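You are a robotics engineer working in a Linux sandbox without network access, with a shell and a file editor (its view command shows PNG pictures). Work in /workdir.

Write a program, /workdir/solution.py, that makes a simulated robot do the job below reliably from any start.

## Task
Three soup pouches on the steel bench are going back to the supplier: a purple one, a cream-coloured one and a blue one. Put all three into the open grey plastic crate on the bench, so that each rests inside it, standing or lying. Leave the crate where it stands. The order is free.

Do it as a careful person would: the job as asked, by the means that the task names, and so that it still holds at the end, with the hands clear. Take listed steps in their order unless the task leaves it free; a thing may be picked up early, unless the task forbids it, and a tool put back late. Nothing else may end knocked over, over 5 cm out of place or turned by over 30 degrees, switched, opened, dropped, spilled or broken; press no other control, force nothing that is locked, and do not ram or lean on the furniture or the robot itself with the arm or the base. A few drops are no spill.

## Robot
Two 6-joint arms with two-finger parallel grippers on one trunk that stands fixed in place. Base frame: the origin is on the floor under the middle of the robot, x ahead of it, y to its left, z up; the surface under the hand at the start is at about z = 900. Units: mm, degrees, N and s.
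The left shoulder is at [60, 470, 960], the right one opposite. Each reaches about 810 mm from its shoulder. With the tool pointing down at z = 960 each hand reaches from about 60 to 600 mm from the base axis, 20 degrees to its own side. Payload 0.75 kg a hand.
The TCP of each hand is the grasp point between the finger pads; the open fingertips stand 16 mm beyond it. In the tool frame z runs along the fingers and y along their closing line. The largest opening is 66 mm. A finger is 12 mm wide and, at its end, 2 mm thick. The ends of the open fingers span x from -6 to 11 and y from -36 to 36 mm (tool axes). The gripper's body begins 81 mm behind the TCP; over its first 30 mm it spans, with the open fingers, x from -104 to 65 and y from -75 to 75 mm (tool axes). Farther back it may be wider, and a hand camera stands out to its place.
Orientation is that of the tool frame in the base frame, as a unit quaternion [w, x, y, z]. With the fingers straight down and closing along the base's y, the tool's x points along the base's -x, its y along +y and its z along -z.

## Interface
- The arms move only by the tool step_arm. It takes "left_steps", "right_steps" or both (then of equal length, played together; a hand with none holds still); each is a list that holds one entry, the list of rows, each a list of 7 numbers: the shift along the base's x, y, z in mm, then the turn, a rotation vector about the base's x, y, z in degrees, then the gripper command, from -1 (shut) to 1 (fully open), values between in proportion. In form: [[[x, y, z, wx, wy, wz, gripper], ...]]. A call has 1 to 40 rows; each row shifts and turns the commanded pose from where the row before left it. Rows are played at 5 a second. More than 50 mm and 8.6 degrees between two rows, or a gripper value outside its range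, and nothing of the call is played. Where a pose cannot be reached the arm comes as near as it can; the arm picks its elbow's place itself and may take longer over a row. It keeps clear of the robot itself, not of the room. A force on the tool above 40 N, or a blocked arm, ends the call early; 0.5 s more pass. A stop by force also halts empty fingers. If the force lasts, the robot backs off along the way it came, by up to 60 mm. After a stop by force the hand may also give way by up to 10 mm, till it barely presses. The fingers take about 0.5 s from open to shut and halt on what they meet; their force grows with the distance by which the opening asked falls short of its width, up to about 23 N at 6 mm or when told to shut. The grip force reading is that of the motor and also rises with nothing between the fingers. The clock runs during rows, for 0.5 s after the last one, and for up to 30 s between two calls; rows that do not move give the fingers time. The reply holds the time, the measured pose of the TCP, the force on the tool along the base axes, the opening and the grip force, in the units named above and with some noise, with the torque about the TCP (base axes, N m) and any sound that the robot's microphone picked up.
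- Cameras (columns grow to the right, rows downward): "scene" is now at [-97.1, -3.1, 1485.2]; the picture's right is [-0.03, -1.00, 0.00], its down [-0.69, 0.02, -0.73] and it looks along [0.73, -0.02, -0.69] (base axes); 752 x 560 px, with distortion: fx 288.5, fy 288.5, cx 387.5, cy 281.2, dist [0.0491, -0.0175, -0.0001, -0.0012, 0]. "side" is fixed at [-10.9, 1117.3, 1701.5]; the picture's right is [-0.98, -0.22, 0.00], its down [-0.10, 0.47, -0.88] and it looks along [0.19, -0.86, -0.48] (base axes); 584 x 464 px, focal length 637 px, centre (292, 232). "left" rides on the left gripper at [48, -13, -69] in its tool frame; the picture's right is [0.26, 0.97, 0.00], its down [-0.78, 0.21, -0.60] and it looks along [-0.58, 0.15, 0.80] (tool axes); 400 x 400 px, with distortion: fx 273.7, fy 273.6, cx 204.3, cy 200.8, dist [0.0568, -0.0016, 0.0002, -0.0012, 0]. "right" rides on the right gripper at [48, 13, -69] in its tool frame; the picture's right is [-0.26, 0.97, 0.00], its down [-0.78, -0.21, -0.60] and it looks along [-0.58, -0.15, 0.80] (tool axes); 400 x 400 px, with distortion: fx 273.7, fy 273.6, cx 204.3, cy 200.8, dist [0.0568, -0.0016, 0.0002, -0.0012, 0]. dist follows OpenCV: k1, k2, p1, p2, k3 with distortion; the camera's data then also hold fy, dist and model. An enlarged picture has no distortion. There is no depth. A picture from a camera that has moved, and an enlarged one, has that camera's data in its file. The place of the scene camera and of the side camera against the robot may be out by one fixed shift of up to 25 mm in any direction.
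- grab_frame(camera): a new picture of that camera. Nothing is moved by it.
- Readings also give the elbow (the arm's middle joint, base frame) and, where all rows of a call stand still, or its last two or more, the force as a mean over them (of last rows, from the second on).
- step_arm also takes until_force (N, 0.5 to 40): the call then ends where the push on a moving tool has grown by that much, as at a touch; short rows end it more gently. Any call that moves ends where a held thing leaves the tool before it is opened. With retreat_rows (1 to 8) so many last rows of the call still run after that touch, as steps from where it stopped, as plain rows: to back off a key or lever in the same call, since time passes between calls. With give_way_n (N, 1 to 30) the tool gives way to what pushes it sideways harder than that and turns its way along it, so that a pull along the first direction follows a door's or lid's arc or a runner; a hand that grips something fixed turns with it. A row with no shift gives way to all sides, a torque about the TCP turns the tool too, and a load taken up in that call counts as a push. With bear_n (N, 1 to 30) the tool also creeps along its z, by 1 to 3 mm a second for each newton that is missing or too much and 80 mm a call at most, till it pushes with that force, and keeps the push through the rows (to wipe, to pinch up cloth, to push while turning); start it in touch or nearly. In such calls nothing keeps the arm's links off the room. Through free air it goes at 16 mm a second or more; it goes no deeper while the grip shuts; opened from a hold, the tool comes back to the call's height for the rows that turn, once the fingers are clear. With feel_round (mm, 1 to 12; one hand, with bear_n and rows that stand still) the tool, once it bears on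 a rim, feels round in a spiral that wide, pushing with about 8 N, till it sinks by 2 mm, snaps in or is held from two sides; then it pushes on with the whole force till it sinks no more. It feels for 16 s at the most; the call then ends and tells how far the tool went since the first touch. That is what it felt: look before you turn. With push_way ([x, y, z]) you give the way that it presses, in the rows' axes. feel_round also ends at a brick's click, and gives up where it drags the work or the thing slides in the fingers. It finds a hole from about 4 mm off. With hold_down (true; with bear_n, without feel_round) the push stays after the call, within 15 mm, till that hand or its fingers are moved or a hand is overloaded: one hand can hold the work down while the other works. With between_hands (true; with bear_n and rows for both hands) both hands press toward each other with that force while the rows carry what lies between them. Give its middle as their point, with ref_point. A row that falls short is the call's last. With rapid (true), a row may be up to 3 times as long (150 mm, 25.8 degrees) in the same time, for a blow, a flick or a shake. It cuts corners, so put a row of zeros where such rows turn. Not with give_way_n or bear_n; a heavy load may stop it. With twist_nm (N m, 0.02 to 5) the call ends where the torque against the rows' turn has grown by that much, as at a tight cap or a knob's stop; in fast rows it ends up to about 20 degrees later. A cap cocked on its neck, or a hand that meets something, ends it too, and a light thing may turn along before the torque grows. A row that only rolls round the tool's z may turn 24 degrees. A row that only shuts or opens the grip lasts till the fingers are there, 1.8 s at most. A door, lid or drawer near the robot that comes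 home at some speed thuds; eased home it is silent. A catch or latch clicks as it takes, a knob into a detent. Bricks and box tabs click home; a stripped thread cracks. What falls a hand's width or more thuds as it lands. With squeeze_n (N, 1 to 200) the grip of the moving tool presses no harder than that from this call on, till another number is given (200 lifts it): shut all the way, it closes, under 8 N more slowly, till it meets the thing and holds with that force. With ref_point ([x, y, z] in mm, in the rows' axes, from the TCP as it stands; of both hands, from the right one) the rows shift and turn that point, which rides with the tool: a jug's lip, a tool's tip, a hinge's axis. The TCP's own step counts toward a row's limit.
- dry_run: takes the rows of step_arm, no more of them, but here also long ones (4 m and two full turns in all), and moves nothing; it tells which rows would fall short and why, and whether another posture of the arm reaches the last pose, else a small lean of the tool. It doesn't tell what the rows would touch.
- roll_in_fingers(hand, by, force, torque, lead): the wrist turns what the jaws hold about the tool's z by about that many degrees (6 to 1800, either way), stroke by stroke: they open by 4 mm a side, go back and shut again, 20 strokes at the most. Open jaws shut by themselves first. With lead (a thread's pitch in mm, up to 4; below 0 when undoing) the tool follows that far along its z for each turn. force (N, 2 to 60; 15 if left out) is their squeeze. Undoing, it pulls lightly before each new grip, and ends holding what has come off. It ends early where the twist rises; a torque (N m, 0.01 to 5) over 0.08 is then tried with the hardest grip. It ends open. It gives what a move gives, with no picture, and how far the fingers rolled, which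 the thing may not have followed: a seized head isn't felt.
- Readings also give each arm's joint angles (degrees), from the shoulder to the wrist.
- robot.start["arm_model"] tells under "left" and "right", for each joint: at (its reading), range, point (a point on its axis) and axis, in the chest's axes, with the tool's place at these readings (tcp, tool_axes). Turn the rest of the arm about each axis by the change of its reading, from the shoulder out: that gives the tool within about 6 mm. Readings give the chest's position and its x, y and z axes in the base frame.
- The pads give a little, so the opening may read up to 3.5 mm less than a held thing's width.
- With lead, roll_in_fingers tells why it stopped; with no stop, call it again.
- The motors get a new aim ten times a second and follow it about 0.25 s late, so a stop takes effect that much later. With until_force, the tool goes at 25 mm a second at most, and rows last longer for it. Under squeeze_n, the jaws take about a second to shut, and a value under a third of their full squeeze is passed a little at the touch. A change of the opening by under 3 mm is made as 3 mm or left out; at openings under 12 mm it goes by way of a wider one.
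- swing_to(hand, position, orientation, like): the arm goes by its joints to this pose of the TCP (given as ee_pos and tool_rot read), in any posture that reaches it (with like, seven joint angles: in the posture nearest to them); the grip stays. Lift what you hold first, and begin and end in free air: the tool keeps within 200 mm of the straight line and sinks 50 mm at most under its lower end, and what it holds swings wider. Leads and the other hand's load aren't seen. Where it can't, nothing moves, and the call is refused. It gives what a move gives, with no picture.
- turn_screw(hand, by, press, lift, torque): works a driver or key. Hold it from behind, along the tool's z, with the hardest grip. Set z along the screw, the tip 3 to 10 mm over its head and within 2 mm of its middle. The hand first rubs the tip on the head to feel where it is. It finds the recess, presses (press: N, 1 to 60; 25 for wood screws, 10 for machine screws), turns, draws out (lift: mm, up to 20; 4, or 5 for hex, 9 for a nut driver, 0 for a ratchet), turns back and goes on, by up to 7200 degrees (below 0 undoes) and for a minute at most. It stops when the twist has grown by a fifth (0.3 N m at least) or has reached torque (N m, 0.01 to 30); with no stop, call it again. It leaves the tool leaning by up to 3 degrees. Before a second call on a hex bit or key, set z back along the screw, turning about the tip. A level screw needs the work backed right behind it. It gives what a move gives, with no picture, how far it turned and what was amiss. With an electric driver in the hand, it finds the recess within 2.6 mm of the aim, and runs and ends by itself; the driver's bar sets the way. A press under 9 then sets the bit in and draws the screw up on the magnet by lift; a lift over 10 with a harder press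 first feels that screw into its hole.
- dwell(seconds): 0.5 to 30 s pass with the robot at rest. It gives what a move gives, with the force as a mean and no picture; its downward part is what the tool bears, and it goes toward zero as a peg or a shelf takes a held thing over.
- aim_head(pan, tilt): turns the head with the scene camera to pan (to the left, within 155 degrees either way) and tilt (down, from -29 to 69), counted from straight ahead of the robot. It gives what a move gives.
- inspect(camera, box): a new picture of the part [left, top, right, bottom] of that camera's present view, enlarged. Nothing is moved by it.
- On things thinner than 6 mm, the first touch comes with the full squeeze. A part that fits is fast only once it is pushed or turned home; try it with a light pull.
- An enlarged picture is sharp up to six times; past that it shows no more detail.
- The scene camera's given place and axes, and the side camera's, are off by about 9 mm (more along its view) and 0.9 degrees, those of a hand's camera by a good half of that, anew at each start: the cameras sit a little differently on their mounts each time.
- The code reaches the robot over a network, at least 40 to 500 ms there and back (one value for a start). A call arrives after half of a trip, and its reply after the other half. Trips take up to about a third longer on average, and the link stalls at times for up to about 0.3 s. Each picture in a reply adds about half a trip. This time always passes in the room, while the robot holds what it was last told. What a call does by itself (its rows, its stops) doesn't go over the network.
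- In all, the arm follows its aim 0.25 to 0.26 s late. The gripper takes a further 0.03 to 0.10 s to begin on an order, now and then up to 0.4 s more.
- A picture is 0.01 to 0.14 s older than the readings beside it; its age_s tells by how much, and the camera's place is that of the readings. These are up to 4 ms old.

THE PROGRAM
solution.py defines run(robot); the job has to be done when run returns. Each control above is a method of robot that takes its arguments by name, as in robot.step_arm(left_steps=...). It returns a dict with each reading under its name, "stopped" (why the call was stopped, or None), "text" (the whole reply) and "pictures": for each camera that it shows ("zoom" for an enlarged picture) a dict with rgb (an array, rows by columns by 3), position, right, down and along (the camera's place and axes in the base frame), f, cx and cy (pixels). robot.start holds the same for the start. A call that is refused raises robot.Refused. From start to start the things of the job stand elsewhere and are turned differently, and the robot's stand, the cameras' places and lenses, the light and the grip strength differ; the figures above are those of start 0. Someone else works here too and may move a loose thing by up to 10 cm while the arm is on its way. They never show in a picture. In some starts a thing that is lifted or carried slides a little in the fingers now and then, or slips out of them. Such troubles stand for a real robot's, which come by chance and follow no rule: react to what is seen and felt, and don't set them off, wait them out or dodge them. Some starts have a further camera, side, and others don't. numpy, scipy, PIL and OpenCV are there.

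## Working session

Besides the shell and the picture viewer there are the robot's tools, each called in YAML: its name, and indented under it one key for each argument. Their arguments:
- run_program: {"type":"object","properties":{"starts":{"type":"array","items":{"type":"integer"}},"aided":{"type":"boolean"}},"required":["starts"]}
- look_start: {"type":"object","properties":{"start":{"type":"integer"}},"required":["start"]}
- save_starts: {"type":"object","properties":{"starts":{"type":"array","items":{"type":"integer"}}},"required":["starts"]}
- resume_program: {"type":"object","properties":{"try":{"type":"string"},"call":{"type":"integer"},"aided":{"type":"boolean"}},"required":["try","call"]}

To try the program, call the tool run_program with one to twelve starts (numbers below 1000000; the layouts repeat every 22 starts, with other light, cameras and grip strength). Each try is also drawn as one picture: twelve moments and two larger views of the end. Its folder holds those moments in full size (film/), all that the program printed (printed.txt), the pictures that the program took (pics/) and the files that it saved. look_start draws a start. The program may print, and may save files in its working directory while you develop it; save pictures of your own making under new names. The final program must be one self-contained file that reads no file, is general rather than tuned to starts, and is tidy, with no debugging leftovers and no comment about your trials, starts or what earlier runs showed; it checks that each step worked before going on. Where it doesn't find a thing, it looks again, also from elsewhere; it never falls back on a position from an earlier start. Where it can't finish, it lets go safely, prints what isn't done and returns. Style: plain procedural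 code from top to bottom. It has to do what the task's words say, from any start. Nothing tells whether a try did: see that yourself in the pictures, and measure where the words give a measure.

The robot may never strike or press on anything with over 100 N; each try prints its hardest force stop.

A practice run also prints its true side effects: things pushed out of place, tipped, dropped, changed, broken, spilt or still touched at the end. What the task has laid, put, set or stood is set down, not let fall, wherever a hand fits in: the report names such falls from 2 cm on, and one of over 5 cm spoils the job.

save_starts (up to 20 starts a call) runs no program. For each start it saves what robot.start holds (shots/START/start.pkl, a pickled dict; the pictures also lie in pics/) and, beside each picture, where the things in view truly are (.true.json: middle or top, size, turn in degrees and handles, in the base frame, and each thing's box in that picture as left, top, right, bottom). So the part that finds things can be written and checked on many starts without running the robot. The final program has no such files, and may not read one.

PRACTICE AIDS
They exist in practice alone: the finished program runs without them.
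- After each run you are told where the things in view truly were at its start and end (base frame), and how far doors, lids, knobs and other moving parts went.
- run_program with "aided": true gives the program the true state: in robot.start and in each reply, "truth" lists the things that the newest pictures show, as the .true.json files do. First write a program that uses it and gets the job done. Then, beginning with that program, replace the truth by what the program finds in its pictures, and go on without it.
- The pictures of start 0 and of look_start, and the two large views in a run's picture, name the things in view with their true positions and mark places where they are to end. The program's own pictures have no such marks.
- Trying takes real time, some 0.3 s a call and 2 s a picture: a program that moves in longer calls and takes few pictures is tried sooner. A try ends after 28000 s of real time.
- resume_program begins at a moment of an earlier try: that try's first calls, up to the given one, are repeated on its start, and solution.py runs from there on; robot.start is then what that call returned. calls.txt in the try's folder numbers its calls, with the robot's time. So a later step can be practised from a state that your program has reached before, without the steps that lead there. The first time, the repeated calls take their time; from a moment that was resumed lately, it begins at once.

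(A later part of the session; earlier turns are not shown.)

```bash
cd /workdir/dev && cat p3_motion.py p4_main.py
```

```text
# ---------------------------------------------------------------- moving an arm

def tool_frame(pose):
    """TCP and tool axes of a hand's pose."""
    out, up, lean = np.append(direction(pose[3]), 0), np.array([0, 0, 1.0]), pose[4]
    z = np.sin(lean) * out - np.cos(lean) * up
    x = -np.cos(lean) * out - np.sin(lean) * up
    return pose[:3] - TIP * z, np.column_stack([x, np.cross(z, x), z])


def hand_pose(tcp, axes):
    """The inverse of tool_frame."""
    heading = np.arctan2(-axes[0, 1], axes[1, 1])
    lean = np.arctan2(axes[:2, 2] @ direction(heading), -axes[2, 2])
    return np.array([*(tcp + TIP * axes[:, 2]), heading, lean])


def read_frame(reply, hand):
    w, x, y, z = reply[hand + "_tool_rot"]
    return np.array(reply[hand + "_ee_pos"], float), Rotation.from_quat([x, y, z, w]).as_matrix()


def new_arm(start, hand):
    """The arm's build and what it was last told and last read."""
    joints = np.array(start["arm_model"][hand]["point"], float)
    frame = read_frame(start, hand)
    return {"hand": hand,
            "shoulder": np.array(start["chest position"]) + joints[1],
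            "upper": np.linalg.norm(joints[3] - joints[1]),
            "fore": np.linalg.norm(joints[5] - joints[3]),
            "palm": np.linalg.norm(start["arm_model"][hand]["tcp"] - joints[5]) + TIP,
            "told": frame, "grip": OPEN,
            "pose": hand_pose(*frame), "width": start[hand + "_gripper_width"]}


def move(robot, arm, poses, grip=None, step=35.0, **limits):
    """Takes the hand through the poses, easing in and out. False if it was stopped on the way."""
    hand = arm["hand"]
    if grip is not None:
        arm["grip"] = grip
    way = np.array([hand_pose(*arm["told"]), *poses], float)
    way[:, 3] = np.unwrap(way[:, 3])
    legs = np.diff(way, axis=0)
    spans = np.linalg.norm(legs[:, :3], axis=1) + 280 * np.linalg.norm(legs[:, 3:], axis=1) + 1e-6
    marks = np.append(0, np.cumsum(spans))
    count = int(np.ceil(1.5 * marks[-1] / step))
    share = np.arange(1, count + 1) / count
    rows = []
    tcp, axes = arm["told"]
    for mark in marks[-1] * share ** 2 * (3 - 2 * share):
        next_tcp, next_axes = tool_frame(np.array([np.interp(mark, marks, c) for c in way.T]))
        turn = Rotation.from_matrix(next_axes @ axes.T).as_rotvec(degrees=True)
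        rows.append([*map(float, next_tcp - tcp), *map(float, turn), float(arm["grip"])])
        tcp, axes = next_tcp, next_axes
    rows += [[0.0] * 6 + [float(arm["grip"])]] * (1 if grip is None else 4)
    arm["told"] = tcp, axes
    for first in range(0, len(rows), 40):
        reply = robot.step_arm(**{hand + "_steps": [rows[first:first + 40]]}, **limits)
        frame = read_frame(reply, hand)
        arm["pose"], arm["width"] = hand_pose(*frame), reply[hand + "_gripper_width"]
        note("move", arm=arm, reply=reply)  # DEV
        if reply["stopped"]:
            arm["told"] = frame
            return False
    return True


def set_grip(robot, arm, grip):
    return move(robot, arm, [hand_pose(*arm["told"])], grip)


def settle(robot, arm, pose, within=3.0):
    """Makes up for the soft joints, till the readings agree with the pose."""
    for _ in range(3):
        error = np.append(pose[:3] - arm["pose"][:3], [0, 0])
        if np.linalg.norm(error) < within:
            break
        if not move(robot, arm, [hand_pose(*arm["told"]) + np.clip(error, -15, 15)]):
            return False
    return True


# ---------------------------------------------------------------- reach and clearance

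def arm_posture(arm, poses):
    """Elbow and wrist at the poses, and the reach to spare (below 0: out of reach)."""
    lean = poses[..., 4:5]
    tool = np.concatenate([np.sin(lean) * direction(poses[..., 3]), -np.cos(lean)], -1)
    wrist = poses[..., :3] - arm["palm"] * tool
    span = wrist + [0, 0, SAG] - arm["shoulder"]
    length = np.linalg.norm(span, axis=-1)
    bearing = np.arctan2(span[..., 1], span[..., 0])
    bend = (arm["upper"] ** 2 + length ** 2 - arm["fore"] ** 2) / (2 * arm["upper"] * length)
    rise = np.arcsin(span[..., 2] / length) + np.arccos(np.clip(bend, -1, 1))
    upper = arm["upper"] * np.concatenate([np.cos(rise)[..., None] * direction(bearing), np.sin(rise)[..., None]], -1)
    fore = (span - upper) / np.linalg.norm(span - upper, axis=-1, keepdims=True)
    wrist_bend = np.arccos(np.clip(np.sum(fore * tool, -1), -1, 1))
    spare = np.min([arm["upper"] + arm["fore"] - STRETCH_LEFT - length,
                    300 * (122 * DEG - wrist_bend),
                    300 * (wrist_bend - 15 * DEG),
                    300 * (150 * DEG - abs(wrap(poses[..., 3] - bearing))),
                    np.hypot(span[..., 0], span[..., 1]) - 60], axis=0)
    return arm["shoulder"] + upper, wrist, spare


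def columns(poses, parts):
    """Parts [ahead, aside, up, radius] about the poses, as upright columns [x, y, z, radius].

    What an arm moves is taken to reach upward from z, and what rests on the bench downward from it.
    """
    ahead, aside, up, radius = np.moveaxis(parts, -1, 0)
    x, y, z, heading = (poses[..., k, None] for k in range(4))
    return np.stack(np.broadcast_arrays(x + ahead * np.cos(heading) - aside * np.sin(heading),
                                        y + ahead * np.sin(heading) + aside * np.cos(heading),
                                        z + up, radius), -1)


def pouch_columns(name, poses, up, swing=0.0):
    """An upright pouch at the poses, with room for its foot to swing."""
    ahead = np.linspace(-1, 1, 5) * (POUCH_SIZE[name][0] / 2 - 10 + swing)
    return columns(poses, np.column_stack([ahead, np.zeros(5), np.full(5, up), [10, 24, 29, 24, 10]]))


def resting_columns(name, place):
    length, height = POUCH_SIZE[name]
    if not is_lying(place):
        return pouch_columns(name, place, height)
    return columns(place, np.array([[ahead, -aside, POUCH_THICKNESS / 2, 22] for aside in np.linspace(18, height - 18, 5)
                                    for ahead in np.linspace(-1, 1, 4) * (length / 2 - 18)]))


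def obstacles(world, but):
    return {name: resting_columns(name, place) for name, place in world["pouches"].items() if name != but}


def hang(name):
    """How far a pouch's foot is below the fingertips."""
    return POUCH_SIZE[name][1] - GRIP_DEPTH


def arm_columns(arm, poses):
    """Fingers, rail, hand camera and links of the arm at the poses."""
    under, aside, back, radius = np.array([[0, -33, 10, 10], [0, 33, 10, 10], [28, -58, 110, 20],
                                           [28, 0, 110, 20], [28, 58, 110, 20], [55, 0, 95, 14]], float).T
    lean = poses[..., 4:5]
    parts = np.broadcast_arrays(-back * np.sin(lean) - under * np.cos(lean), aside,
                                back * np.cos(lean) - under * np.sin(lean) - radius, radius)
    elbow, wrist, _ = arm_posture(arm, poses)
    links = np.stack([(arm["shoulder"] + elbow) / 2, elbow, (2 * elbow + wrist) / 3, (elbow + 2 * wrist) / 3, wrist], -2)
    links = np.concatenate([links - [0, 0, 40], np.full(links.shape[:-1] + (1,), 35.0)], -1)
    return np.concatenate([columns(poses, np.stack(parts, -1)), links], -2)


def gap(aside, above):
    return np.where((aside > 0) & (above > 0), np.hypot(aside, above), np.maximum(aside, above))


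def clearance(parts, crate, pouches):
    """Least distance from the moving columns to the crate's walls and to the columns of resting pouches."""
    local = abs(in_crate_axes(crate, parts))
    outside, inside = local - CRATE_OUTER, CRATE_INNER - local
    inside = np.minimum(inside.min(-1), (inside.sum(-1) - 2 * CRATE_POST) / np.sqrt(2))
    aside = np.maximum(gap(outside[..., 0], outside[..., 1]), inside) - parts[..., 3]
    least = gap(aside, parts[..., 2] - CRATE_RIM).min(-1)
    for body in pouches.values():
        x, y, above, _ = np.moveaxis(parts[..., None, :] - body[..., None, :, :], -1, 0)
        aside = np.hypot(x, y) - parts[..., None, 3] - body[..., None, :, 3]
        least = np.minimum(least, gap(aside, above).min((-1, -2)))
    return least


# ---------------------------------------------------------------- planning

def bearing_of(arm, point):
    return np.arctan2(*(point[:2] - arm["shoulder"][:2])[::-1])


def plan_pick(arm, name, place, world):
    """The pose that grips the standing pouch; None if it is out of reach."""
    poses = np.array([[*(place[:2] + GRIP_AHEAD * direction(heading)), BENCH + hang(name), heading, lean]
                      for heading in wrap(place[3] + np.array([0, np.pi])) for lean in np.arange(0, 46, 5) * DEG])
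    spare = np.minimum(arm_posture(arm, poses)[2], arm_posture(arm, poses + [0, 0, GRIP_DEPTH + 20, 0, 0])[2])
    room = clearance(arm_columns(arm, poses), world["crate"], obstacles(world, name))
    best = np.argmin(10 * np.maximum(-spare, 0) + 3 * np.maximum(15 - room, 0)
                     + 40 * abs(poses[:, 4] - PICK_LEAN) + 15 * abs(wrap(poses[:, 3] - bearing_of(arm, place))))
    return poses[best] if spare[best] > -25 else None


def plan_looks(arm, name, place, pick, world):
    """Poses from which the hand's camera sees the pouch at a slant, as edge-on its colour pales; best first."""
    turn, lean = (grid.ravel() * DEG for grid in np.meshgrid([-85, -70, -55, -42, 42, 55, 70, 85], [0, 8, 16, 24, 32]))
    height, out = BENCH + 240, direction(pick[3] + turn)
    eye_up, eye_back = 83 * np.cos(lean) - 48 * np.sin(lean), 83 * np.sin(lean) + 48 * np.cos(lean)
    distance = (height + eye_up - BENCH - 110) * np.tan(lean + 28 * DEG)
    poses = np.column_stack([place[:2] - (distance - eye_back)[:, None] * out, np.full(len(out), height), pick[3] + turn, lean])
    eyes = np.column_stack([place[:2] - distance[:, None] * out, height + eye_up, np.zeros(len(out))])
    others = obstacles(world, name)
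    cost = (10 * np.maximum(-arm_posture(arm, poses)[2], 0) + 40 * lean + 15 * abs(turn)
            + 3 * np.maximum(20 - clearance(arm_columns(arm, poses), world["crate"], others), 0))
    for target in pouch_columns(name, place, 20) * [1, 1, 1, 0]:
        rays = target + np.linspace(0.1, 0.8, 12)[:, None] * (eyes[:, None] - target)
        cost += 8 * (clearance(rays, world["crate"], others) < 0)
    sides = [np.flatnonzero(side)[cost[side].argmin()] for side in (turn < 0, turn > 0)]
    return [poses[k] for k in sorted(sides, key=lambda k: cost[k]) if cost[k] < cost.min() + 100]


def slot_poses(name, slots):
    """The poses over the rim and on the crate's floor for slots [x, y, heading, lean, x and y of the way in]."""
    down = np.insert(slots[..., :4], 2, CRATE_FLOOR + hang(name), axis=-1)
    over = np.insert(slots[..., :4], 2, CRATE_RIM + RIM_MARGIN + hang(name), axis=-1)
    over[..., :2] -= slots[..., 4:]
    down[..., 4] = np.minimum(down[..., 4] - 6 * DEG, SET_LEAN)
    return over, down


def plan_slots(jobs, world):
    """Shares out the crate among the jobs (arm, name), in their order; gives the first one's poses and its room."""
    crate, resting_now = world["crate"], obstacles(world, None)

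    def judge(candidates):
        pouches, rooms, effort = dict(resting_now), [], 0
        for k, (arm, name) in enumerate(jobs):
            slot = candidates[:, 6 * k:6 * k + 6]
            pouches.pop(name)
            over, down = slot_poses(name, slot)
            for pose in (over, down):
                body = pouch_columns(name, pose, 0, swing=8)
                body[..., 2] = CRATE_FLOOR
                inside = (CRATE_INNER - abs(in_crate_axes(crate, body))).min(-1) - body[..., 3]
                rooms.append(np.minimum(inside.min(-1), clearance(body, crate, pouches)))
                effort += 5 * np.maximum(-arm_posture(arm, pose)[2], 0)
            rooms.append(clearance(arm_columns(arm, down), crate, pouches) + 25)
            effort += 25 * np.maximum(slot[:, 3] - 58 * DEG, 0) + 4 * abs(slot[:, 3] - 50 * DEG)
            effort += 0.04 * np.hypot(slot[:, 4], slot[:, 5])
            pouches[name] = pouch_columns(name, down, GRIP_DEPTH)
        rooms = np.array(rooms)
        return effort + 8 * np.log(np.exp(-np.minimum(rooms, 60) / 8).sum(0)), rooms[:2].min(0)

    bounds = []
    for arm, _ in jobs:
        bearing = bearing_of(arm, crate)
        bounds += [(crate[0] - 170, crate[0] + 170), (crate[1] - 170, crate[1] + 170),
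                   (bearing - 50 * DEG, bearing + 50 * DEG), (36 * DEG, 76 * DEG), (-100, 100), (-100, 100)]
    best = search(lambda v: judge(v)[0], bounds, 400)
    return *slot_poses(jobs[0][1], best[:6]), judge(best[None])[1][0]


def plan_carry(arm, name, start, goal, world):
    """Two poses and the goal: a way from the start that keeps the pouch and the arm clear and within reach."""
    goal = np.array([*goal[:3], start[3] + wrap(goal[3] - start[3]), goal[4]])
    share, others = np.linspace(0, 1, 9)[1:, None], obstacles(world, name)

    def cost(candidates):
        first, second = candidates[:, None, :5], candidates[:, None, 5:]
        way = np.concatenate([start + share * (first - start), first + share * (second - first),
                              second + share * (goal - second)], 1)
        parts = np.concatenate([pouch_columns(name, way, -hang(name)), arm_columns(arm, way)], -2)
        crowding = np.maximum(40 - clearance(parts, world["crate"], others), 0) ** 2 / 40
        legs = np.diff(way, axis=1, prepend=np.broadcast_to(start, (len(way), 1, 5)))
        lengths = np.linalg.norm(legs * [1, 1, 1, 80, 120], axis=-1)
        backing = np.maximum(min(start[0], goal[0]) - way[..., 0], 0)
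        return ((lengths * (1 + crowding / 2 + backing / 40)).sum(1) + 8 * crowding.max(1)
                + 30 * np.maximum(-arm_posture(arm, way)[2], 0).max(1))

    low = np.minimum(start, goal) - [120, 80, 0, 50 * DEG, 0]
    high = np.maximum(start, goal) + [20, 80, 55, 50 * DEG, 1 * DEG]
    best = search(cost, list(zip(low, high)) * 2, 120)
    return [best[:5], best[5:], goal]


# ---------------------------------------------------------------- the steps of the job

def upward(pose, by):
    return pose + [0, 0, by, 0, 0]


def told(arm):
    return hand_pose(*arm["told"])


def holding(arm):
    return arm["grip"] == SHUT and arm["width"] > 1.5


def slid(arm):
    """How far the pouch has slid down in the fingers, by its thickness between them."""
    return max(arm["first width"] - arm["width"], 0) / POUCH_TAPER


def park(robot, arm):
    """Takes the open hand up and aside, out of the scene camera's way."""
    side = np.sign(arm["shoulder"][1])
    for _ in range(3):
        up = told(arm)
        up[2], up[4] = max(up[2], BENCH + 290), max(up[4], 15 * DEG)
        aside = np.array([*(arm["shoulder"][:2] + [170, 130 * side]), BENCH + 320, side * 35 * DEG, 20 * DEG])
        if move(robot, arm, [up, aside], step=45):
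            return


def first_look(robot):
    """What is known of the world once the crate has been found; None if it isn't."""
    for pan, tilt in ((0, HEAD_TILT), (20, HEAD_TILT + 8), (-20, HEAD_TILT - 8)):
        robot.aim_head(pan=pan, tilt=tilt)
        world = calibrate_scene_camera(robot.grab_frame(camera="scene")["pictures"]["scene"])
        if world:
            return {**world, "pan": pan, "tilt": tilt, "set down": set()}
    return None


def turn_head(robot, world, pan):
    if (pan, HEAD_TILT) != (world["pan"], world["tilt"]):
        robot.aim_head(pan=pan, tilt=HEAD_TILT)
        world.update(pan=pan, tilt=HEAD_TILT)
    return scene_picture(robot, world)


def in_crate(world, name):
    return name in world["pouches"] and over_crate(world["crate"], pouch_middle(name, world["pouches"][name]))


def locate_pouch(robot, world, name, last):
    """The pouch's place in the present view, tried first where it last was; None if it isn't seen."""
    fits = [] if last is None else [check_pouch(robot, world, name, last)]
    if not fits or fits[0][1] < 0.7:
        guess = search_pouch(world, name)
        fits += [] if guess is None else [check_pouch(robot, world, name, guess)]
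    if name in world["set down"]:  # partly hidden by the crate's wall: only a much better fit elsewhere counts
        return best_of([fits[0], *[(place, score - 0.2) for place, score in fits[1:]]])[0]
    return best_of(fits)[0] if fits and best_of(fits)[1] > 0.5 else None


def survey(robot, world):
    """Finds the crate and the pouches anew, turning the head for what is missing. False without the crate."""
    last, crate, world["pouches"] = world["pouches"], None, {}
    for pan in (0, 25, -25):
        picture = turn_head(robot, world, pan)
        note("survey", pic=picture)  # DEV
        if crate is None:
            crate = find_crate(picture, world["crate"])
            if crate is None:
                continue
            world["crate"] = crate
        for name in POUCH_SIZE.keys() - world["pouches"].keys():
            place = locate_pouch(robot, world, name, last.get(name))
            if place is not None:
                world["pouches"][name] = place
        if len(world["pouches"]) == len(POUCH_SIZE):
            break
    note("world", world=world)  # DEV
    return crate is not None


def sight_pouch(robot, world, arm, name):
    """The pouch's place as the hand's camera sees it; None if it isn't where the scene camera saw it.

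    The difference between the two also tells how far the scene camera is out, which is then made up for.
    """
    place = world["pouches"][name]
    for look in plan_looks(arm, name, place, plan_pick(arm, name, place, world), world):
        if not move(robot, arm, [look], OPEN, step=45):
            return None
        picture = robot.grab_frame(camera=arm["hand"])["pictures"][arm["hand"]]
        change, score = fit_pouch_by_hand(picture, name, place, arm["pose"][:3], [14, 14, 6, 4 * DEG, 3 * DEG, 3 * DEG])
        note("look", name=name, arm=arm, pic=picture, guess=place, change=change, score=score)  # DEV
        if score > 0.55:
            world["mount"]["sightings"] += 1
            shift = change[:2] / (world["mount"]["sightings"] + 0.5)
            sighted = place + change * [1, 1, 0, 1, 0, 0]
            for known in (world["mount"]["shift"], world["crate"], *world["pouches"].values()):
                known[:2] += shift
            return sighted
    return None


def crate_stayed(world):
    """Looks for the crate in the newest picture; False if it now stands elsewhere."""
    last, crate = world["crate"], find_crate(world["picture"], world["crate"])
    if crate is None or np.linalg.norm(crate[:2] - last[:2]) + 200 * abs(wrap(crate[2] - last[2], np.pi)) < 10:
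        return True
    world["crate"] = crate
    return False


def grip_pouch(robot, world, arm, name, pick):
    """Lowers the fingers over the seam and shuts them, if nothing was moved meanwhile. True if they hold it well."""
    above = upward(pick, GRIP_DEPTH + 18)
    if not (move(robot, arm, [above]) and settle(robot, arm, above)):
        return False
    turn_head(robot, world, 0)
    if not crate_stayed(world):
        return False
    last = world["pouches"][name]
    place, score = check_pouch(robot, world, name, last)
    moved = np.linalg.norm(place[:2] - last[:2]) + 80 * abs(place[3] - last[3])
    note("pre", name=name, arm=arm, moved=moved, score=score)  # DEV
    if moved > 15 or score < 0.4:
        return False
    if not (move(robot, arm, [told(arm) + pick - above], step=20) and settle(robot, arm, pick, within=5)):
        return False
    set_grip(robot, arm, SHUT)
    arm["first width"] = arm["width"]
    note("shut", name=name, arm=arm)  # DEV
    return 8 < arm["width"] < 24


def lower_till_borne(robot, arm, floor):
    """Lowers the hand in short steps till it follows no more, at about the height given or on something higher."""
    halts = 0
    for _ in range(16):
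        before = arm["pose"][2]
        free = move(robot, arm, [upward(told(arm), -8)], step=12)
        halts = halts + 1 if before - arm["pose"][2] < 3 or not free else 0
        note("step", arm=arm, went=before - arm["pose"][2], floor=floor)  # DEV
        if not holding(arm) or halts >= (1 if arm["pose"][2] < floor + 15 else 3) or arm["pose"][2] < floor - 25:
            return


def let_go(robot, arm):
    """Eases the push, opens the fingers by a little and then further, and draws them up off the pouch."""
    if holding(arm):
        move(robot, arm, [upward(told(arm), 5)])
    if arm["grip"] == SHUT:
        set_grip(robot, arm, min((arm["width"] + 10) / 33 - 1, OPEN))
        set_grip(robot, arm, max(arm["grip"], 0.3))
    up = upward(told(arm), 85)
    up[:2] -= 35 * np.sin(up[4]) * direction(up[3])
    up[2] = min(up[2], max(told(arm)[2], BENCH + 280))
    while arm_posture(arm, up)[2] < 0 and up[4] < 66 * DEG:
        up[4] += 2 * DEG
    move(robot, arm, [up], step=20)
    move(robot, arm, [up], OPEN)


def made_up(arm, pose):
    """The command that gets the pouch where the pose would have it, for all the sag of the arm and its own slide."""
    pose = upward(pose, slid(arm))
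    spare = arm_posture(arm, pose)[2]
    pose[4] += min(max(-spare, 0), slid(arm)) / 150
    return upward(pose, SAG)


def carry(robot, arm, way):
    """Carries the pouch through the poses. False if it slipped out or the way is barred."""
    for pose in way:
        for extra in (0, 1, 2):
            arrived = move(robot, arm, [made_up(arm, pose) + extra * np.array([0, 0, 6, 0, 4 * DEG])], step=32)
            note("way", arm=arm)  # DEV
            if arrived or not holding(arm):
                break
        if not (arrived and holding(arm)):
            return False
        arm["way back"].insert(0, pose)
    return True


def put_back(robot, arm, pick):
    """Stands a pouch that is still held where it was taken from, and lets go."""
    if holding(arm):
        carry(robot, arm, list(arm["way back"]))
    if holding(arm):
        lower_till_borne(robot, arm, pick[2] + slid(arm))


def set_in_crate(robot, world, arm, name, over, down):
    """Sees where the pouch really hangs, and lowers it into its slot. True once the crate bears it."""
    tips = arm["pose"][:3]
    place = np.array([*(tips[:2] - GRIP_AHEAD * direction(over[3])), tips[2] - hang(name) - slid(arm), arm["pose"][3], 0, 0])
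    picture = close_up(robot, world, place[:3] + [0, 0, 100], 170)
    change, score = fit_pouch_by_hand(picture, name, place, tips, [9, 9, 7, 3 * DEG, 9 * DEG, 2 * DEG])
    note("held", name=name, arm=arm, pic=picture, guess=place, change=change, score=score)  # DEV
    error = np.append(change[:3], [0, 0]) if score > 0.4 else np.zeros(5)
    over, down = over - error * [1, 1, 0, 0, 0], down - error
    if not (settle(robot, arm, upward(over, slid(arm)), within=5) and holding(arm)):
        return False
    entry = over + (down - over) * [0.3, 0.3, 0.35, 0, 0.35]
    for pose in (entry, upward(down, 35)):
        goal = made_up(arm, pose)
        arrived = move(robot, arm, [goal], step=22)
        note("descend", name=name, arm=arm)  # DEV
        if not (arrived and holding(arm)) or arm["pose"][2] > goal[2] + 20:
            return False
    lower_till_borne(robot, arm, down[2] + slid(arm))
    note("touch", name=name, arm=arm)  # DEV
    if not holding(arm) or arm["pose"][2] > down[2] + slid(arm) + POUCH_THICKNESS + 10:
        return False
    foot = arm["pose"][:2] + error[:2] - GRIP_AHEAD * direction(down[3])
    world["pouches"][name] = np.array([*foot, CRATE_FLOOR, down[3], 0, 0])
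    world["set down"].add(name)
    return True


def transfer(robot, world, jobs):
    """One try at the first job. It ends with the pouch borne by the crate or the bench, or out of the fingers."""
    arm, name = jobs[0]
    place = sight_pouch(robot, world, arm, name)
    pick = None if place is None else plan_pick(arm, name, place, world)
    if pick is None:
        return
    lifted = upward(pick, 25)
    over, down, room = plan_slots(jobs, world)
    way = plan_carry(arm, name, lifted, over, world)
    note("plan", name=name, pick=pick, over=over, down=down, room=room)  # DEV
    if not grip_pouch(robot, world, arm, name, pick):
        return
    arm["way back"] = [lifted]
    rose = move(robot, arm, [upward(lifted, SAG)], step=15)
    note("lift", name=name, arm=arm)  # DEV
    if not (rose and holding(arm)) or slid(arm) > 10:
        arm["way back"] = []
        put_back(robot, arm, pick)
        return
    for _ in range(3):
        if not carry(robot, arm, way):
            break
        scene_picture(robot, world)
        note("over", pic=world["picture"])  # DEV
        if not crate_stayed(world):
            start, (over, down, room) = over, plan_slots(jobs, world)
            way = plan_carry(arm, name, start, over, world)
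        elif set_in_crate(robot, world, arm, name, over, down):
            return
        else:
            way = [over]
        if not holding(arm):
            return
    put_back(robot, arm, pick)


def open_jobs(arms, world, tries):
    """(arm, name) for the pouches that stand on the bench within reach, each arm's nearest first."""
    jobs = []
    for name, place in world["pouches"].items():
        arm = min(arms, key=lambda arm: np.linalg.norm(place[:2] - arm["shoulder"][:2]))
        if not (in_crate(world, name) or is_lying(place) or tries[name] >= 6 or plan_pick(arm, name, place, world) is None):
            jobs.append((arm["hand"], np.linalg.norm(place[:2] - arm["shoulder"][:2]), arm, name))
    return [job[2:] for job in sorted(jobs, key=lambda job: job[:2])]


def run(robot):
    arms = [new_arm(robot.start, hand) for hand in ("left", "right")]
    for arm in arms:
        park(robot, arm)
    world = first_look(robot)
    tries = dict.fromkeys(POUCH_SIZE, 0)
    while world and survey(robot, world):
        jobs = open_jobs(arms, world, tries)
        if not jobs:
            left = [name for name in POUCH_SIZE if not in_crate(world, name)]
            print("Not done: not in the crate:", ", ".join(left)) if left else print("All three pouches are in the crate.")
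            return
        arm, name = jobs[0]
        tries[name] += 1
        transfer(robot, world, jobs)
        let_go(robot, arm)
        note("gone", name=name, arm=arm)  # DEV
        park(robot, arm)
    print("Not done: the crate can't be found.")
```

```bash
cd /workdir/dev && cat hooks.py build.sh t_scene.py t_plan.py truth.py; ls /workdir /workdir/runs
```

```text
# ---- dev hooks
import pickle, copy
LOG = []; LAST = {}; ST = {"t": 0, "F": 0, "name": None}
KEYS = (("pepper", "purple"), ("spinach", "cream"), ("broccoli", "blue"), ("crate", "crate"))
def _upd(reply):
    ST["t"] = reply.get("time", ST["t"])
    for t in reply.get("truth") or []:
        for k, n in KEYS:
            if k in t["name"]: LAST[n] = t
class _Spy:
    def __init__(s, r): s.r = r; s.start = r.start; s.Refused = r.Refused; _upd(r.start)
    def __getattr__(s, k):
        def call(**kw):
            reply = getattr(s.r, k)(**kw); _upd(reply); return reply
        return call
def _f(p, n=3): return '(' + ' '.join('%d' % round(v) for v in [*p[:n], *np.degrees(p[n:])]) + ')'
def _err(name, place):
    if name not in LAST: return ""
    t = LAST[name]; return " err" + _f([*(pouch_middle(name, place) - t["centre"]), wrap(place[3] - t["yaw"] * DEG, np.pi)]) + " tilt%d" % t["tilt"]
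def _rel(arm):
    p = arm["pose"]; s = "%s w%.1f F%.0f" % (_f(p), arm["width"], ST["F"])
    if ST["name"] in LAST:
        t = LAST[ST["name"]]; d = np.array(t["centre"]) - p[:3]; a = flat_axes(p[3]) @ d[:2]
        s += " | ahead %.0f aside %.0f down %.0f dyaw %.0f tilt %d foot %d" % (*a, -d[2], wrap(t["yaw"] - p[3] / DEG, 180), t["tilt"], t["foot_top_z"][0])
    return s
def note(tag, **k):
    if tag == "move":
        ST["F"] = np.linalg.norm(k["reply"][k["arm"]["hand"] + "_force"])
        if k["reply"]["stopped"]: print("      STOP", k["reply"]["stopped"][:100])
        return
    if tag in ("look", "plan"): ST["name"] = k["name"]
    e = {kk: copy.deepcopy(v) for kk, v in k.items() if kk not in ("world",)}
    if "world" in k: e["world"] = copy.deepcopy({a: b for a, b in k["world"].items() if a != "picture"})
    LOG.append({**e, "tag": tag, "truth": dict(LAST), "t": ST["t"]})
    s = "t%-4.0f %-7s %s " % (ST["t"], tag, k.get("name", ""))
    if "score" in k: s += "s%.2f " % k["score"]
    if tag in ("survey", "over"): return
    if tag == "crate" and "crate" in LAST: s += "err" + _f([*(k["crate"][:2] - LAST["crate"]["centre"][:2]), wrap(k["crate"][3] - LAST["crate"]["yaw"] * DEG, np.pi)], 2)
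    elif tag == "crate": s += _f(k["crate"][:4])
    if tag == "check": s += _f(k["place"][[0, 1, 2, 3, 5]]) + _err(k["name"], k["place"])
    if tag == "world": s += " ".join(n + _f(p[[0, 1, 2, 3, 5]]) for n, p in k["world"]["pouches"].items()) + " shift" + _f(k["world"]["mount"]["shift"])
    if tag == "look": s += _f(k["arm"]["pose"]) + " change" + _f(k["change"]) + _err(k["name"], k["guess"] + k["change"] * [1, 1, 1, 1, 0, 0])
    elif tag == "held": s += "change" + _f(k["change"]) + " " + _rel(k["arm"])
    elif tag == "plan": s += _f(k["pick"]) + _f(k["over"]) + _f(k["down"]) + " room %.0f" % k["room"]
    elif tag == "pre": s += "moved %.0f" % k["moved"]
    elif tag == "step": s += "went %.1f above %.0f" % (k["went"], k["arm"]["pose"][2] - k["floor"]) + (" foot %d" % LAST[ST["name"]]["foot_top_z"][0] if ST["name"] in LAST else "")
    elif "arm" in k: s += _rel(k["arm"])
    print(s)
_run = run
def run(robot):
    try: _run(_Spy(robot))
    finally: pickle.dump(LOG, open("log.pkl", "wb"))
#!/bin/bash
cd /workdir
if [ "$1" = final ]; then cat dev/p1_head.py dev/p2_vision.py dev/p3_motion.py dev/p4_main.py | grep -v '# DEV$' | cat -s > /tmp/s.py; python3 - <<'P'
import re
s=''.join(open(f'/workdir/dev/{n}.py').read() for n in('p1_head','p2_vision','p3_motion','p4_main'))
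s=''.join(l for l in s.splitlines(True) if not l.rstrip().endswith('# DEV'))
s=re.sub(r'\n{2,}(# -----)',r'\n\n\n\1',s); s=re.sub(r'\n{4,}','\n\n\n',s)
open('/workdir/solution.py','w').write(s)
P
else cat dev/p1_head.py dev/p2_vision.py dev/p3_motion.py dev/p4_main.py dev/hooks.py > solution.py; fi
python3 -c "import ast;ast.parse(open('/workdir/solution.py').read())" && (python3 -m pyflakes solution.py 2>/dev/null; wc -l solution.py)
import sys; sys.path.insert(0,'dev')
import time,pickle
exec(open('dev/p1_head.py').read()+open('dev/p2_vision.py').read())
from truth import load
N={}
def note(tag,**k): N[tag]=k
def close_up(robot,world,p,r): return world['picture']
W={}
for i in range(int(sys.argv[1]),int(sys.argv[2])):
    s,T=load(i); pic=s['pictures']['scene']; t0=time.time(); w=calibrate_scene_camera(pic); t1=time.time()
    w['picture']=corrected(pic,w['mount']); ce=w['crate'][:2]-T['crate']['centre'][:2]
    c2=find_crate(w['picture'],w['crate'])
    out='%2d cal %.2f/%.2f %s dz %.0f %.1fs'%(i,N['calibration']['score'],N['crate']['score'],np.round(ce),w['mount']['shift'][2],t1-t0)
    for n in POUCH_SIZE:
        p,sc=find_pouch(None,w,n); t=T[n]; w['pouches'][n]=p
        out+=' | %s %.2f'%(n[0],sc)+('' if p is None else ' %s %.0f'%(np.round(p[:2]-t['centre'][:2]-ce),wrap(p[3]/DEG-t['yaw'],180)))
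    print(out,'%.1fs'%(time.time()-t1),flush=True); W[i]=w
pickle.dump(W,open(f'dev/W{sys.argv[1]}.pkl','wb'))
import sys; sys.path.insert(0,'dev'); sys.path.insert(0,'.')
from solution import *
from solution import _f
from truth import load
import time
for i in map(int,sys.argv[1:]):
    s,T=load(i); arms=[new_arm(s,h) for h in('left','right')]
    w={'crate':np.array([*T['crate']['centre'][:2],T['crate']['yaw']*DEG]),'pouches':{n:np.array([*T[n]['centre'][:2],900,T[n]['yaw']*DEG,0,0]) for n in POUCH_SIZE}}
    out=[]; t0=time.time()
    while True:
        jobs=open_jobs(arms,w,dict.fromkeys(POUCH_SIZE,0))
        if not jobs: break
        arm,n=jobs[0]; pick=plan_pick(arm,n,w['pouches'][n],w); L=plan_looks(arm,n,w['pouches'][n],pick,w)
        over,down,room=plan_slots(jobs,w); way=plan_carry(arm,n,upward(pick,25),over,w)
        W=np.concatenate([np.linspace(a,b,12) for a,b in zip([upward(pick,25)]+way[:2],way)])
        c=clearance(np.concatenate([pouch_columns(n,W,-hang(n)),arm_columns(arm,W)],-2),w['crate'],obstacles(w,n)).min()
        out.append('%s look %s pickL%d overL%d room %.0f way %.0f'%(n[0],[(round(wrap(l[3]-pick[3])/DEG),round(l[4]/DEG),round(arm_posture(arm,l)[2])) for l in L],pick[4]/DEG+.5,over[4]/DEG,room,c))
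        w['pouches'][n]=np.array([*down[:2],912,down[3],0,0])
    print(i,' | '.join(out),'%.0fs'%(time.time()-t0),flush=True)
import json,pickle,numpy as np
def load(i):
    s=pickle.load(open(f'/workdir/shots/{i}/start.pkl','rb')); T={}
    for c in s['pictures']:
        for t in json.load(open(f'/workdir/shots/{i}/pics/000_{c}.true.json'))['things']:
            for k,n in (('pepper','purple'),('spinach','cream'),('broccoli','blue'),('crate','crate')):
                if k in t['name']: T[n]=t
    return s,T
/workdir:
dev
pics
runs
shots
solution.py
start0

/workdir/runs:
003_start0
004_start0
004_start10
005_start10
005_start22
006_start10
006_start4
007_start0
007_start1
007_start26
007_start3
008_start2
008_start5
```

```bash
cd /workdir/runs && cat 008_start2/printed.txt | cut -c1-170; ls 008_start2 008_start2/pics | head -80
```

```text
t9    calibration  s0.89 
t9    crate    s0.89 err(1 -3 -1)
t9    check   cream s1.24 (420 -396 900 72 0) err(-3 -2 0 -1) tilt0
t9    check   purple s1.00 (399 251 900 -3 0) err(3 -2 0 0) tilt0
t9    check   blue s1.07 (417 377 900 71 0) err(6 0 0 -2) tilt0
t9    world    cream(420 -396 900 72 0) purple(399 251 900 -3 0) blue(417 377 900 71 0) shift(0 0 22)
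t38   look    blue s0.92 (391 437 1139 -67 0) change(-9 -3 -3 0 4 1) err(-2 -3 -3 -2) tilt0
t38   plan    blue (407 370 1044 -109 20)(450 38 1242 -58 58)(507 37 1056 -58 48) room 53
t50   crate    s0.89 err(-5 -5 -1)
t50   check   blue s0.97 (412 375 900 71 0) err(1 -2 0 -2) tilt0
t50   pre     blue s0.97 moved 1
t54   shut    blue (408 371 1042 -109 21) w15.8 F13 | ahead -6 aside 0 down 49 dyaw 2 tilt 0 foot 900
t56   lift    blue (406 372 1074 -109 21) w15.8 F20 | ahead -6 aside -0 down 49 dyaw 2 tilt 0 foot 932
t61   way      (438 413 1272 -70 46) w14.8 F29 | ahead 14 aside -0 down 55 dyaw 3 tilt 19 foot 1108
t65   way      (451 212 1304 -55 52) w14.8 F31 | ahead 16 aside 1 down 50 dyaw 2 tilt 21 foot 1143
t68   way      (452 37 1243 -58 57) w14.8 F31 | ahead 18 aside -2 down 48 dyaw 0 tilt 21 foot 1083
t68   crate    s0.85 err(-5 -5 -1)
t68   held    blue s1.08 change(1 -10 1 -2 -20 3) (452 37 1243 -58 57) w14.8 F31 | ahead 18 aside -2 down 48 dyaw 0 tilt 21 foot 1084
t75   descend blue (468 45 1180 -59 53) w14.8 F13 | ahead 14 aside -3 down 50 dyaw 1 tilt 16 foot 1022
t77   descend blue (504 45 1097 -59 47) w14.8 F3 | ahead 9 aside -3 down 52 dyaw 1 tilt 10 foot 942
t79   step     went 7.5 above 30 foot 934
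t80   step     went 9.0 above 21 foot 925
t81   step     went 8.6 above 12 foot 917
t82   step     went 7.5 above 5 foot 910
t84   step     went 0.5 above 4 foot 910
t84   touch   blue (507 43 1064 -58 49) w14.8 F26 | ahead 8 aside -5 down 52 dyaw 0 tilt 8 foot 910
t94   gone    blue (497 64 1131 -58 46) w65.9 F10 | ahead 34 aside -8 down 126 dyaw 9 tilt 0 foot 912
t102  crate    s0.81 err(-5 -4 -1)
t102  check   cream s1.23 (414 -398 900 72 0) err(-9 -4 0 -1) tilt0
t102  check   purple s1.01 (394 249 900 -3 0) err(-2 -4 0 0) tilt0
t102  check   blue s1.22 (504 26 912 -50 0) err(-3 -5 0 -1) tilt0
t102  world    cream(414 -398 900 72 0) purple(394 249 900 -3 0) blue(504 26 912 -50 0) shift(-6 -2 22)
t110  look    purple s0.72 (346 295 1140 -44 0) change(-1 2 -4 -3 3 -3) err(-3 -2 -4 -2) tilt0
t110  plan    purple (397 251 1058 -5 20)(395 13 1256 -80 63)(395 12 1070 -80 48) room 45
t120  crate    s0.81 err(-5 -3 -1)
t120  check   purple s0.93 (396 253 900 -2 0) err(0 0 0 1) tilt0
t120  pre     purple s0.93 moved 5
t127  shut    purple (395 252 1062 -5 19) w12.2 F7 | ahead -0 aside -2 down 61 dyaw 1 tilt 2 foot 900
t128  lift    purple (395 251 1087 -5 19) w12.2 F22 | ahead 1 aside -2 down 61 dyaw 1 tilt 2 foot 925
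t132  way      (396 239 1258 -16 37) w11.9 F27 | ahead 16 aside 0 down 58 dyaw 2 tilt 16 foot 1081
t136  way      (398 118 1301 -58 52) w11.9 F26 | ahead 16 aside -0 down 65 dyaw 2 tilt 11 foot 1121
t139  way      (399 11 1254 -80 61) w11.9 F33 | ahead 19 aside -1 down 70 dyaw 2 tilt 11 foot 1070
t139  crate    s0.74 err(-5 -3 -1)
t139  held    purple s1.22 change(-11 -16 -9 2 -11 2) (399 11 1254 -80 61) w11.9 F33 | ahead 19 aside -1 down 70 dyaw 2 tilt 11 foot 1070
t146  descend purple (415 24 1179 -80 55) w11.5 F25 | ahead 10 aside -3 down 72 dyaw 1 tilt 3 foot 1003
t149  descend purple (406 28 1118 -80 47) w11.5 F10 | ahead 1 aside -1 down 71 dyaw 0 tilt 5 foot 939
t150  step     went 8.3 above 29 foot 931
t151  step     went 10.5 above 18 foot 920
t152  step     went 9.2 above 9 foot 911
t154  step     went 5.2 above 4 foot 911
t155  step     went 0.8 above 3 foot 912
t155  touch   purple (408 27 1084 -80 48) w11.5 F20 | ahead 5 aside -3 down 71 dyaw 0 tilt 1 foot 912
t165  gone    purple (405 50 1158 -80 47) w65.9 F8 | ahead 28 aside -3 down 146 dyaw 0 tilt 0 foot 912
t174  crate    s0.75 err(-6 -4 0)
t174  check   cream s1.23 (413 -397 900 72 0) err(-10 -3 0 -1) tilt0
t174  check   purple s0.98 (404 18 912 -81 0) err(-3 -3 0 -1) tilt0
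t174  check   blue s0.64 (504 27 912 -50 0) err(-3 -4 0 -1) tilt0
t174  check   blue s1.01 (774 -758 929 273 95) err(174 -794 -84 -38) tilt0
t174  world    cream(413 -397 900 72 0) purple(404 18 912 -81 0) blue(774 -758 929 273 95) shift(-6 -1 22)
t188  look    cream s0.97 (354 -430 1139 30 0) change(7 16 -5 3 -1 -1) err(-3 13 -5 2) tilt0
t188  plan    cream (421 -377 1058 75 20)(471 -122 1256 22 55)(473 -119 1070 22 48) room 52
t200  crate    s0.75 err(-4 0 0)
t200  check   cream s1.18 (415 -392 900 72 0) err(-8 2 0 -1) tilt0
t200  pre     cream s1.18 moved 0
t205  shut    cream (424 -378 1055 75 20) w14.4 F14 | ahead -16 aside 1 down 55 dyaw -3 tilt 0 foot 900
t207  lift    cream (420 -378 1085 75 20) w14.4 F16 | ahead -16 aside 2 down 55 dyaw -3 tilt 0 foot 930
t212  way      (451 -288 1263 19 39) w14.0 F28 | ahead 4 aside -4 down 58 dyaw -3 tilt 19 foot 1084
t214  way      (459 -225 1282 19 45) w14.0 F31 | ahead 9 aside -5 down 58 dyaw -4 tilt 25 foot 1099
t217  way      (472 -120 1256 22 53) w14.0 F30 | ahead 4 aside -4 down 60 dyaw -4 tilt 15 foot 1078
t217  crate    s0.72 err(-3 0 -1)
t217  held    cream s0.80 change(-7 -7 1 -4 -15 -1) (472 -120 1256 22 53) w14.0 F30 | ahead 4 aside -4 down 60 dyaw -4 tilt 15 foot 1078
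t221  descend cream (485 -103 1170 22 49) w14.0 F29 | ahead -1 aside -5 down 60 dyaw -4 tilt 11 foot 996
t224  descend cream (481 -107 1089 22 45) w12.2 F23 | ahead -5 aside -4 down 65 dyaw -4 tilt 6 foot 915
t225  step     went 4.7 above 6 foot 911
t226  step     went 0.2 above 6 foot 911
t226  touch   cream (482 -108 1084 22 47) w12.2 F22 | ahead -6 aside -4 down 65 dyaw -4 tilt 6 foot 911
t235  gone    cream (459 -116 1161 22 46) w65.9 F6 | ahead 20 aside -7 down 149 dyaw -6 tilt 0 foot 912
t242  crate    s0.68 err(-4 0 -1)
t242  check   cream s0.74 (475 -115 912 15 0) err(-5 0 0 -1) tilt0
t242  check   purple s0.98 (405 22 912 -81 0) err(-2 1 0 -1) tilt0
t242  check   blue s1.01 (775 -753 929 273 95) err(176 -789 -84 -38) tilt0
t242  world    cream(475 -115 912 15 0) purple(405 22 912 -81 0) blue(775 -753 929 273 95) shift(-4 3 22)
Not done: not in the crate: blue
008_start2:
calls.txt
film
film.png
log.pkl
pics
printed.txt
solution.py

008_start2/pics:
000_left.json
000_left.png
000_right.json
000_right.png
000_scene.json
000_scene.png
000_side.json
000_side.png
005_scene.json
005_scene.png
006_scene.json
006_scene.png
007_zoom.json
007_zoom.png
009_zoom.json
009_zoom.png
010_zoom.json
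010_zoom.png
014_left.json
014_left.png
017_scene.json
017_scene.png
018_zoom.json
018_zoom.png
028_scene.json
028_scene.png
029_zoom.json
029_zoom.png
051_scene.json
051_scene.png
052_zoom.json
052_zoom.png
053_zoom.json
053_zoom.png
054_zoom.json
054_zoom.png
057_left.json
057_left.png
060_scene.json
060_scene.png
061_zoom.json
061_zoom.png
072_scene.json
072_scene.png
073_zoom.json
073_zoom.png
093_scene.json
093_scene.png
094_zoom.json
094_zoom.png
095_zoom.json
095_zoom.png
096_zoom.json
096_zoom.png
097_zoom.json
097_zoom.png
100_right.json
100_right.png
104_scene.json
104_scene.png
105_zoom.json
105_zoom.png
113_scene.json
113_scene.png
114_zoom.json
114_zoom.png
128_scene.json
128_scene.png
129_zoom.json
129_zoom.png
```

```bash
cd /workdir/runs && cat 008_start5/printed.txt | cut -c1-170
```

```text
t9    calibration  s0.87 
t9    crate    s0.87 err(17 -5 0)
t9    check   cream s0.84 (495 -351 900 -6 0) err(16 -8 0 0) tilt0
t9    check   purple s0.71 (446 218 900 4 0) err(21 -5 0 0) tilt0
t9    check   blue s0.93 (807 -722 929 273 95) err(325 -1075 -72 69) tilt0
t9    world    cream(495 -351 900 -6 0) purple(446 218 900 4 0) blue(807 -722 929 273 95) shift(0 0 24)
t40   look    purple s0.80 (394 260 1138 -38 0) change(-24 -1 -4 0 2 -2) err(-2 -6 -4 0) tilt0
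t40   plan    purple (427 218 1058 4 20)(385 -18 1256 -20 73)(403 -16 1070 -20 48) room 52
t54   crate    s0.87 err(1 -6 0)
t54   check   purple s0.68 (421 213 900 5 0) err(-4 -10 0 1) tilt0
t54   pre     purple s0.68 moved 12
t59   shut    purple (426 218 1054 4 19) w15.1 F16 | ahead -1 aside 1 down 54 dyaw 0 tilt 2 foot 899
t60   lift    purple (426 218 1086 4 19) w15.1 F20 | ahead -1 aside 0 down 54 dyaw 0 tilt 1 foot 931
t65   way      (404 139 1261 -6 50) w14.8 F22 | ahead 9 aside 1 down 54 dyaw 0 tilt 9 foot 1095
t67   way      (397 85 1280 -13 59) w14.8 F22 | ahead 10 aside -0 down 55 dyaw 1 tilt 9 foot 1113
t69   way      (386 -22 1256 -20 72) w14.8 F6 | ahead 20 aside -3 down 51 dyaw -1 tilt 21 foot 1083
t69   crate    s0.78 err(1 -6 0)
t69   held    purple s0.42 change(15 -11 -1 1 -18 1) (386 -22 1256 -20 72) w14.8 F6 | ahead 20 aside -3 down 51 dyaw -1 tilt 21 foot 1082
t75   descend purple (373 -10 1196 -20 64) w14.8 F4 | ahead 13 aside -3 down 54 dyaw -1 tilt 12 foot 1027
t79   descend purple (386 -7 1109 -20 47) w14.8 F17 | ahead -3 aside -1 down 56 dyaw -1 tilt 5 foot 946
t80   step     went 9.8 above 27 foot 936
t81   step     went 9.7 above 17 foot 926
t82   step     went 9.6 above 8 foot 916
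t84   step     went 7.8 above -0 foot 910
t85   step     went 3.4 above -4 foot 911
t86   step     went 0.5 above -4 foot 911
t86   touch   purple (388 -7 1068 -20 48) w14.5 F18 | ahead 1 aside -3 down 56 dyaw -1 tilt 2 foot 911
t95   gone    purple (367 -1 1142 -20 47) w65.8 F5 | ahead 23 aside 3 down 130 dyaw -1 tilt 0 foot 912
t102  crate    s0.80 err(1 -7 0)
t102  check   cream s0.83 (479 -351 900 -6 0) err(0 -8 0 0) tilt0
t102  check   purple s0.53 (399 -14 912 -22 0) err(10 -8 0 -1) tilt0
t102  check   purple s0.57 (563 37 941 272 95) err(74 39 -80 -67) tilt0
t102  check   blue s0.93 (791 -722 929 273 95) err(309 -1076 -72 69) tilt0
t102  world    cream(479 -351 900 -6 0) purple(399 -14 912 -22 0) blue(791 -722 929 273 95) shift(-16 -1 24)
t114  look    cream s0.97 (425 -390 1139 36 0) change(2 14 -12 0 3 5) err(2 6 -12 0) tilt0
t114  plan    cream (485 -337 1058 -6 20)(396 -119 1256 -2 58)(400 -120 1070 -2 48) room 51
t126  crate    s0.81 err(2 -1 0)
t126  check   cream s0.84 (479 -345 900 -6 0) err(0 -2 0 0) tilt0
t126  pre     cream s0.84 moved 1
t132  shut    cream (483 -338 1056 -6 18) w12.5 F6 | ahead -4 aside 0 down 55 dyaw 0 tilt 2 foot 900
t134  lift    cream (484 -338 1085 -6 19) w12.5 F18 | ahead -4 aside 0 down 56 dyaw -1 tilt 2 foot 928
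t138  way      (437 -266 1263 -3 41) w12.2 F27 | ahead 3 aside 4 down 51 dyaw -2 tilt 8 foot 1101
t139  way      (420 -210 1282 -1 48) w12.2 F5 | ahead 4 aside 5 down 50 dyaw -2 tilt 11 foot 1119
t142  way      (396 -116 1258 -2 57) w12.2 F28 | ahead 1 aside 9 down 47 dyaw -1 tilt 11 foot 1097
t142  crate    s0.78 err(2 -1 0)
t142  held    cream s0.48 change(9 4 3 -1 -7 -2) (396 -116 1258 -2 57) w12.2 F28 | ahead 1 aside 9 down 47 dyaw -1 tilt 11 foot 1097
t147  descend cream (389 -112 1179 -2 53) w12.2 F23 | ahead -1 aside 11 down 48 dyaw 1 tilt 7 foot 1021
t150  descend cream (389 -117 1092 -2 47) w12.2 F19 | ahead -7 aside 13 down 49 dyaw 2 tilt 2 foot 942
t151  step     went 7.4 above 17 foot 935
t152  step     went 8.6 above 8 foot 926
t154  step     went 7.1 above 1 foot 918
t155  step     went 7.2 above -6 foot 912
t156  step     went 0.1 above -6 foot 912
t156  touch   cream (389 -121 1062 -2 48) w12.2 F16 | ahead -7 aside 17 down 50 dyaw 2 tilt 1 foot 912
t165  gone    cream (367 -119 1150 -2 48) w66.1 F7 | ahead 15 aside 13 down 138 dyaw 2 tilt 0 foot 912
t171  crate    s0.72 err(2 -1 0)
t171  check   cream s0.72 (384 -107 912 -2 0) err(2 -1 0 -2) tilt0
t171  check   purple s0.52 (398 -8 912 -20 0) err(9 -2 0 1) tilt0
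t171  check   purple s0.57 (564 29 941 272 95) err(75 32 -80 -67) tilt0
t171  check   blue s0.93 (792 -717 929 273 95) err(310 -1070 -72 69) tilt0
t171  world    cream(384 -107 912 -2 0) purple(398 -8 912 -20 0) blue(792 -717 929 273 95) shift(-15 5 24)
Not done: not in the crate: blue
```

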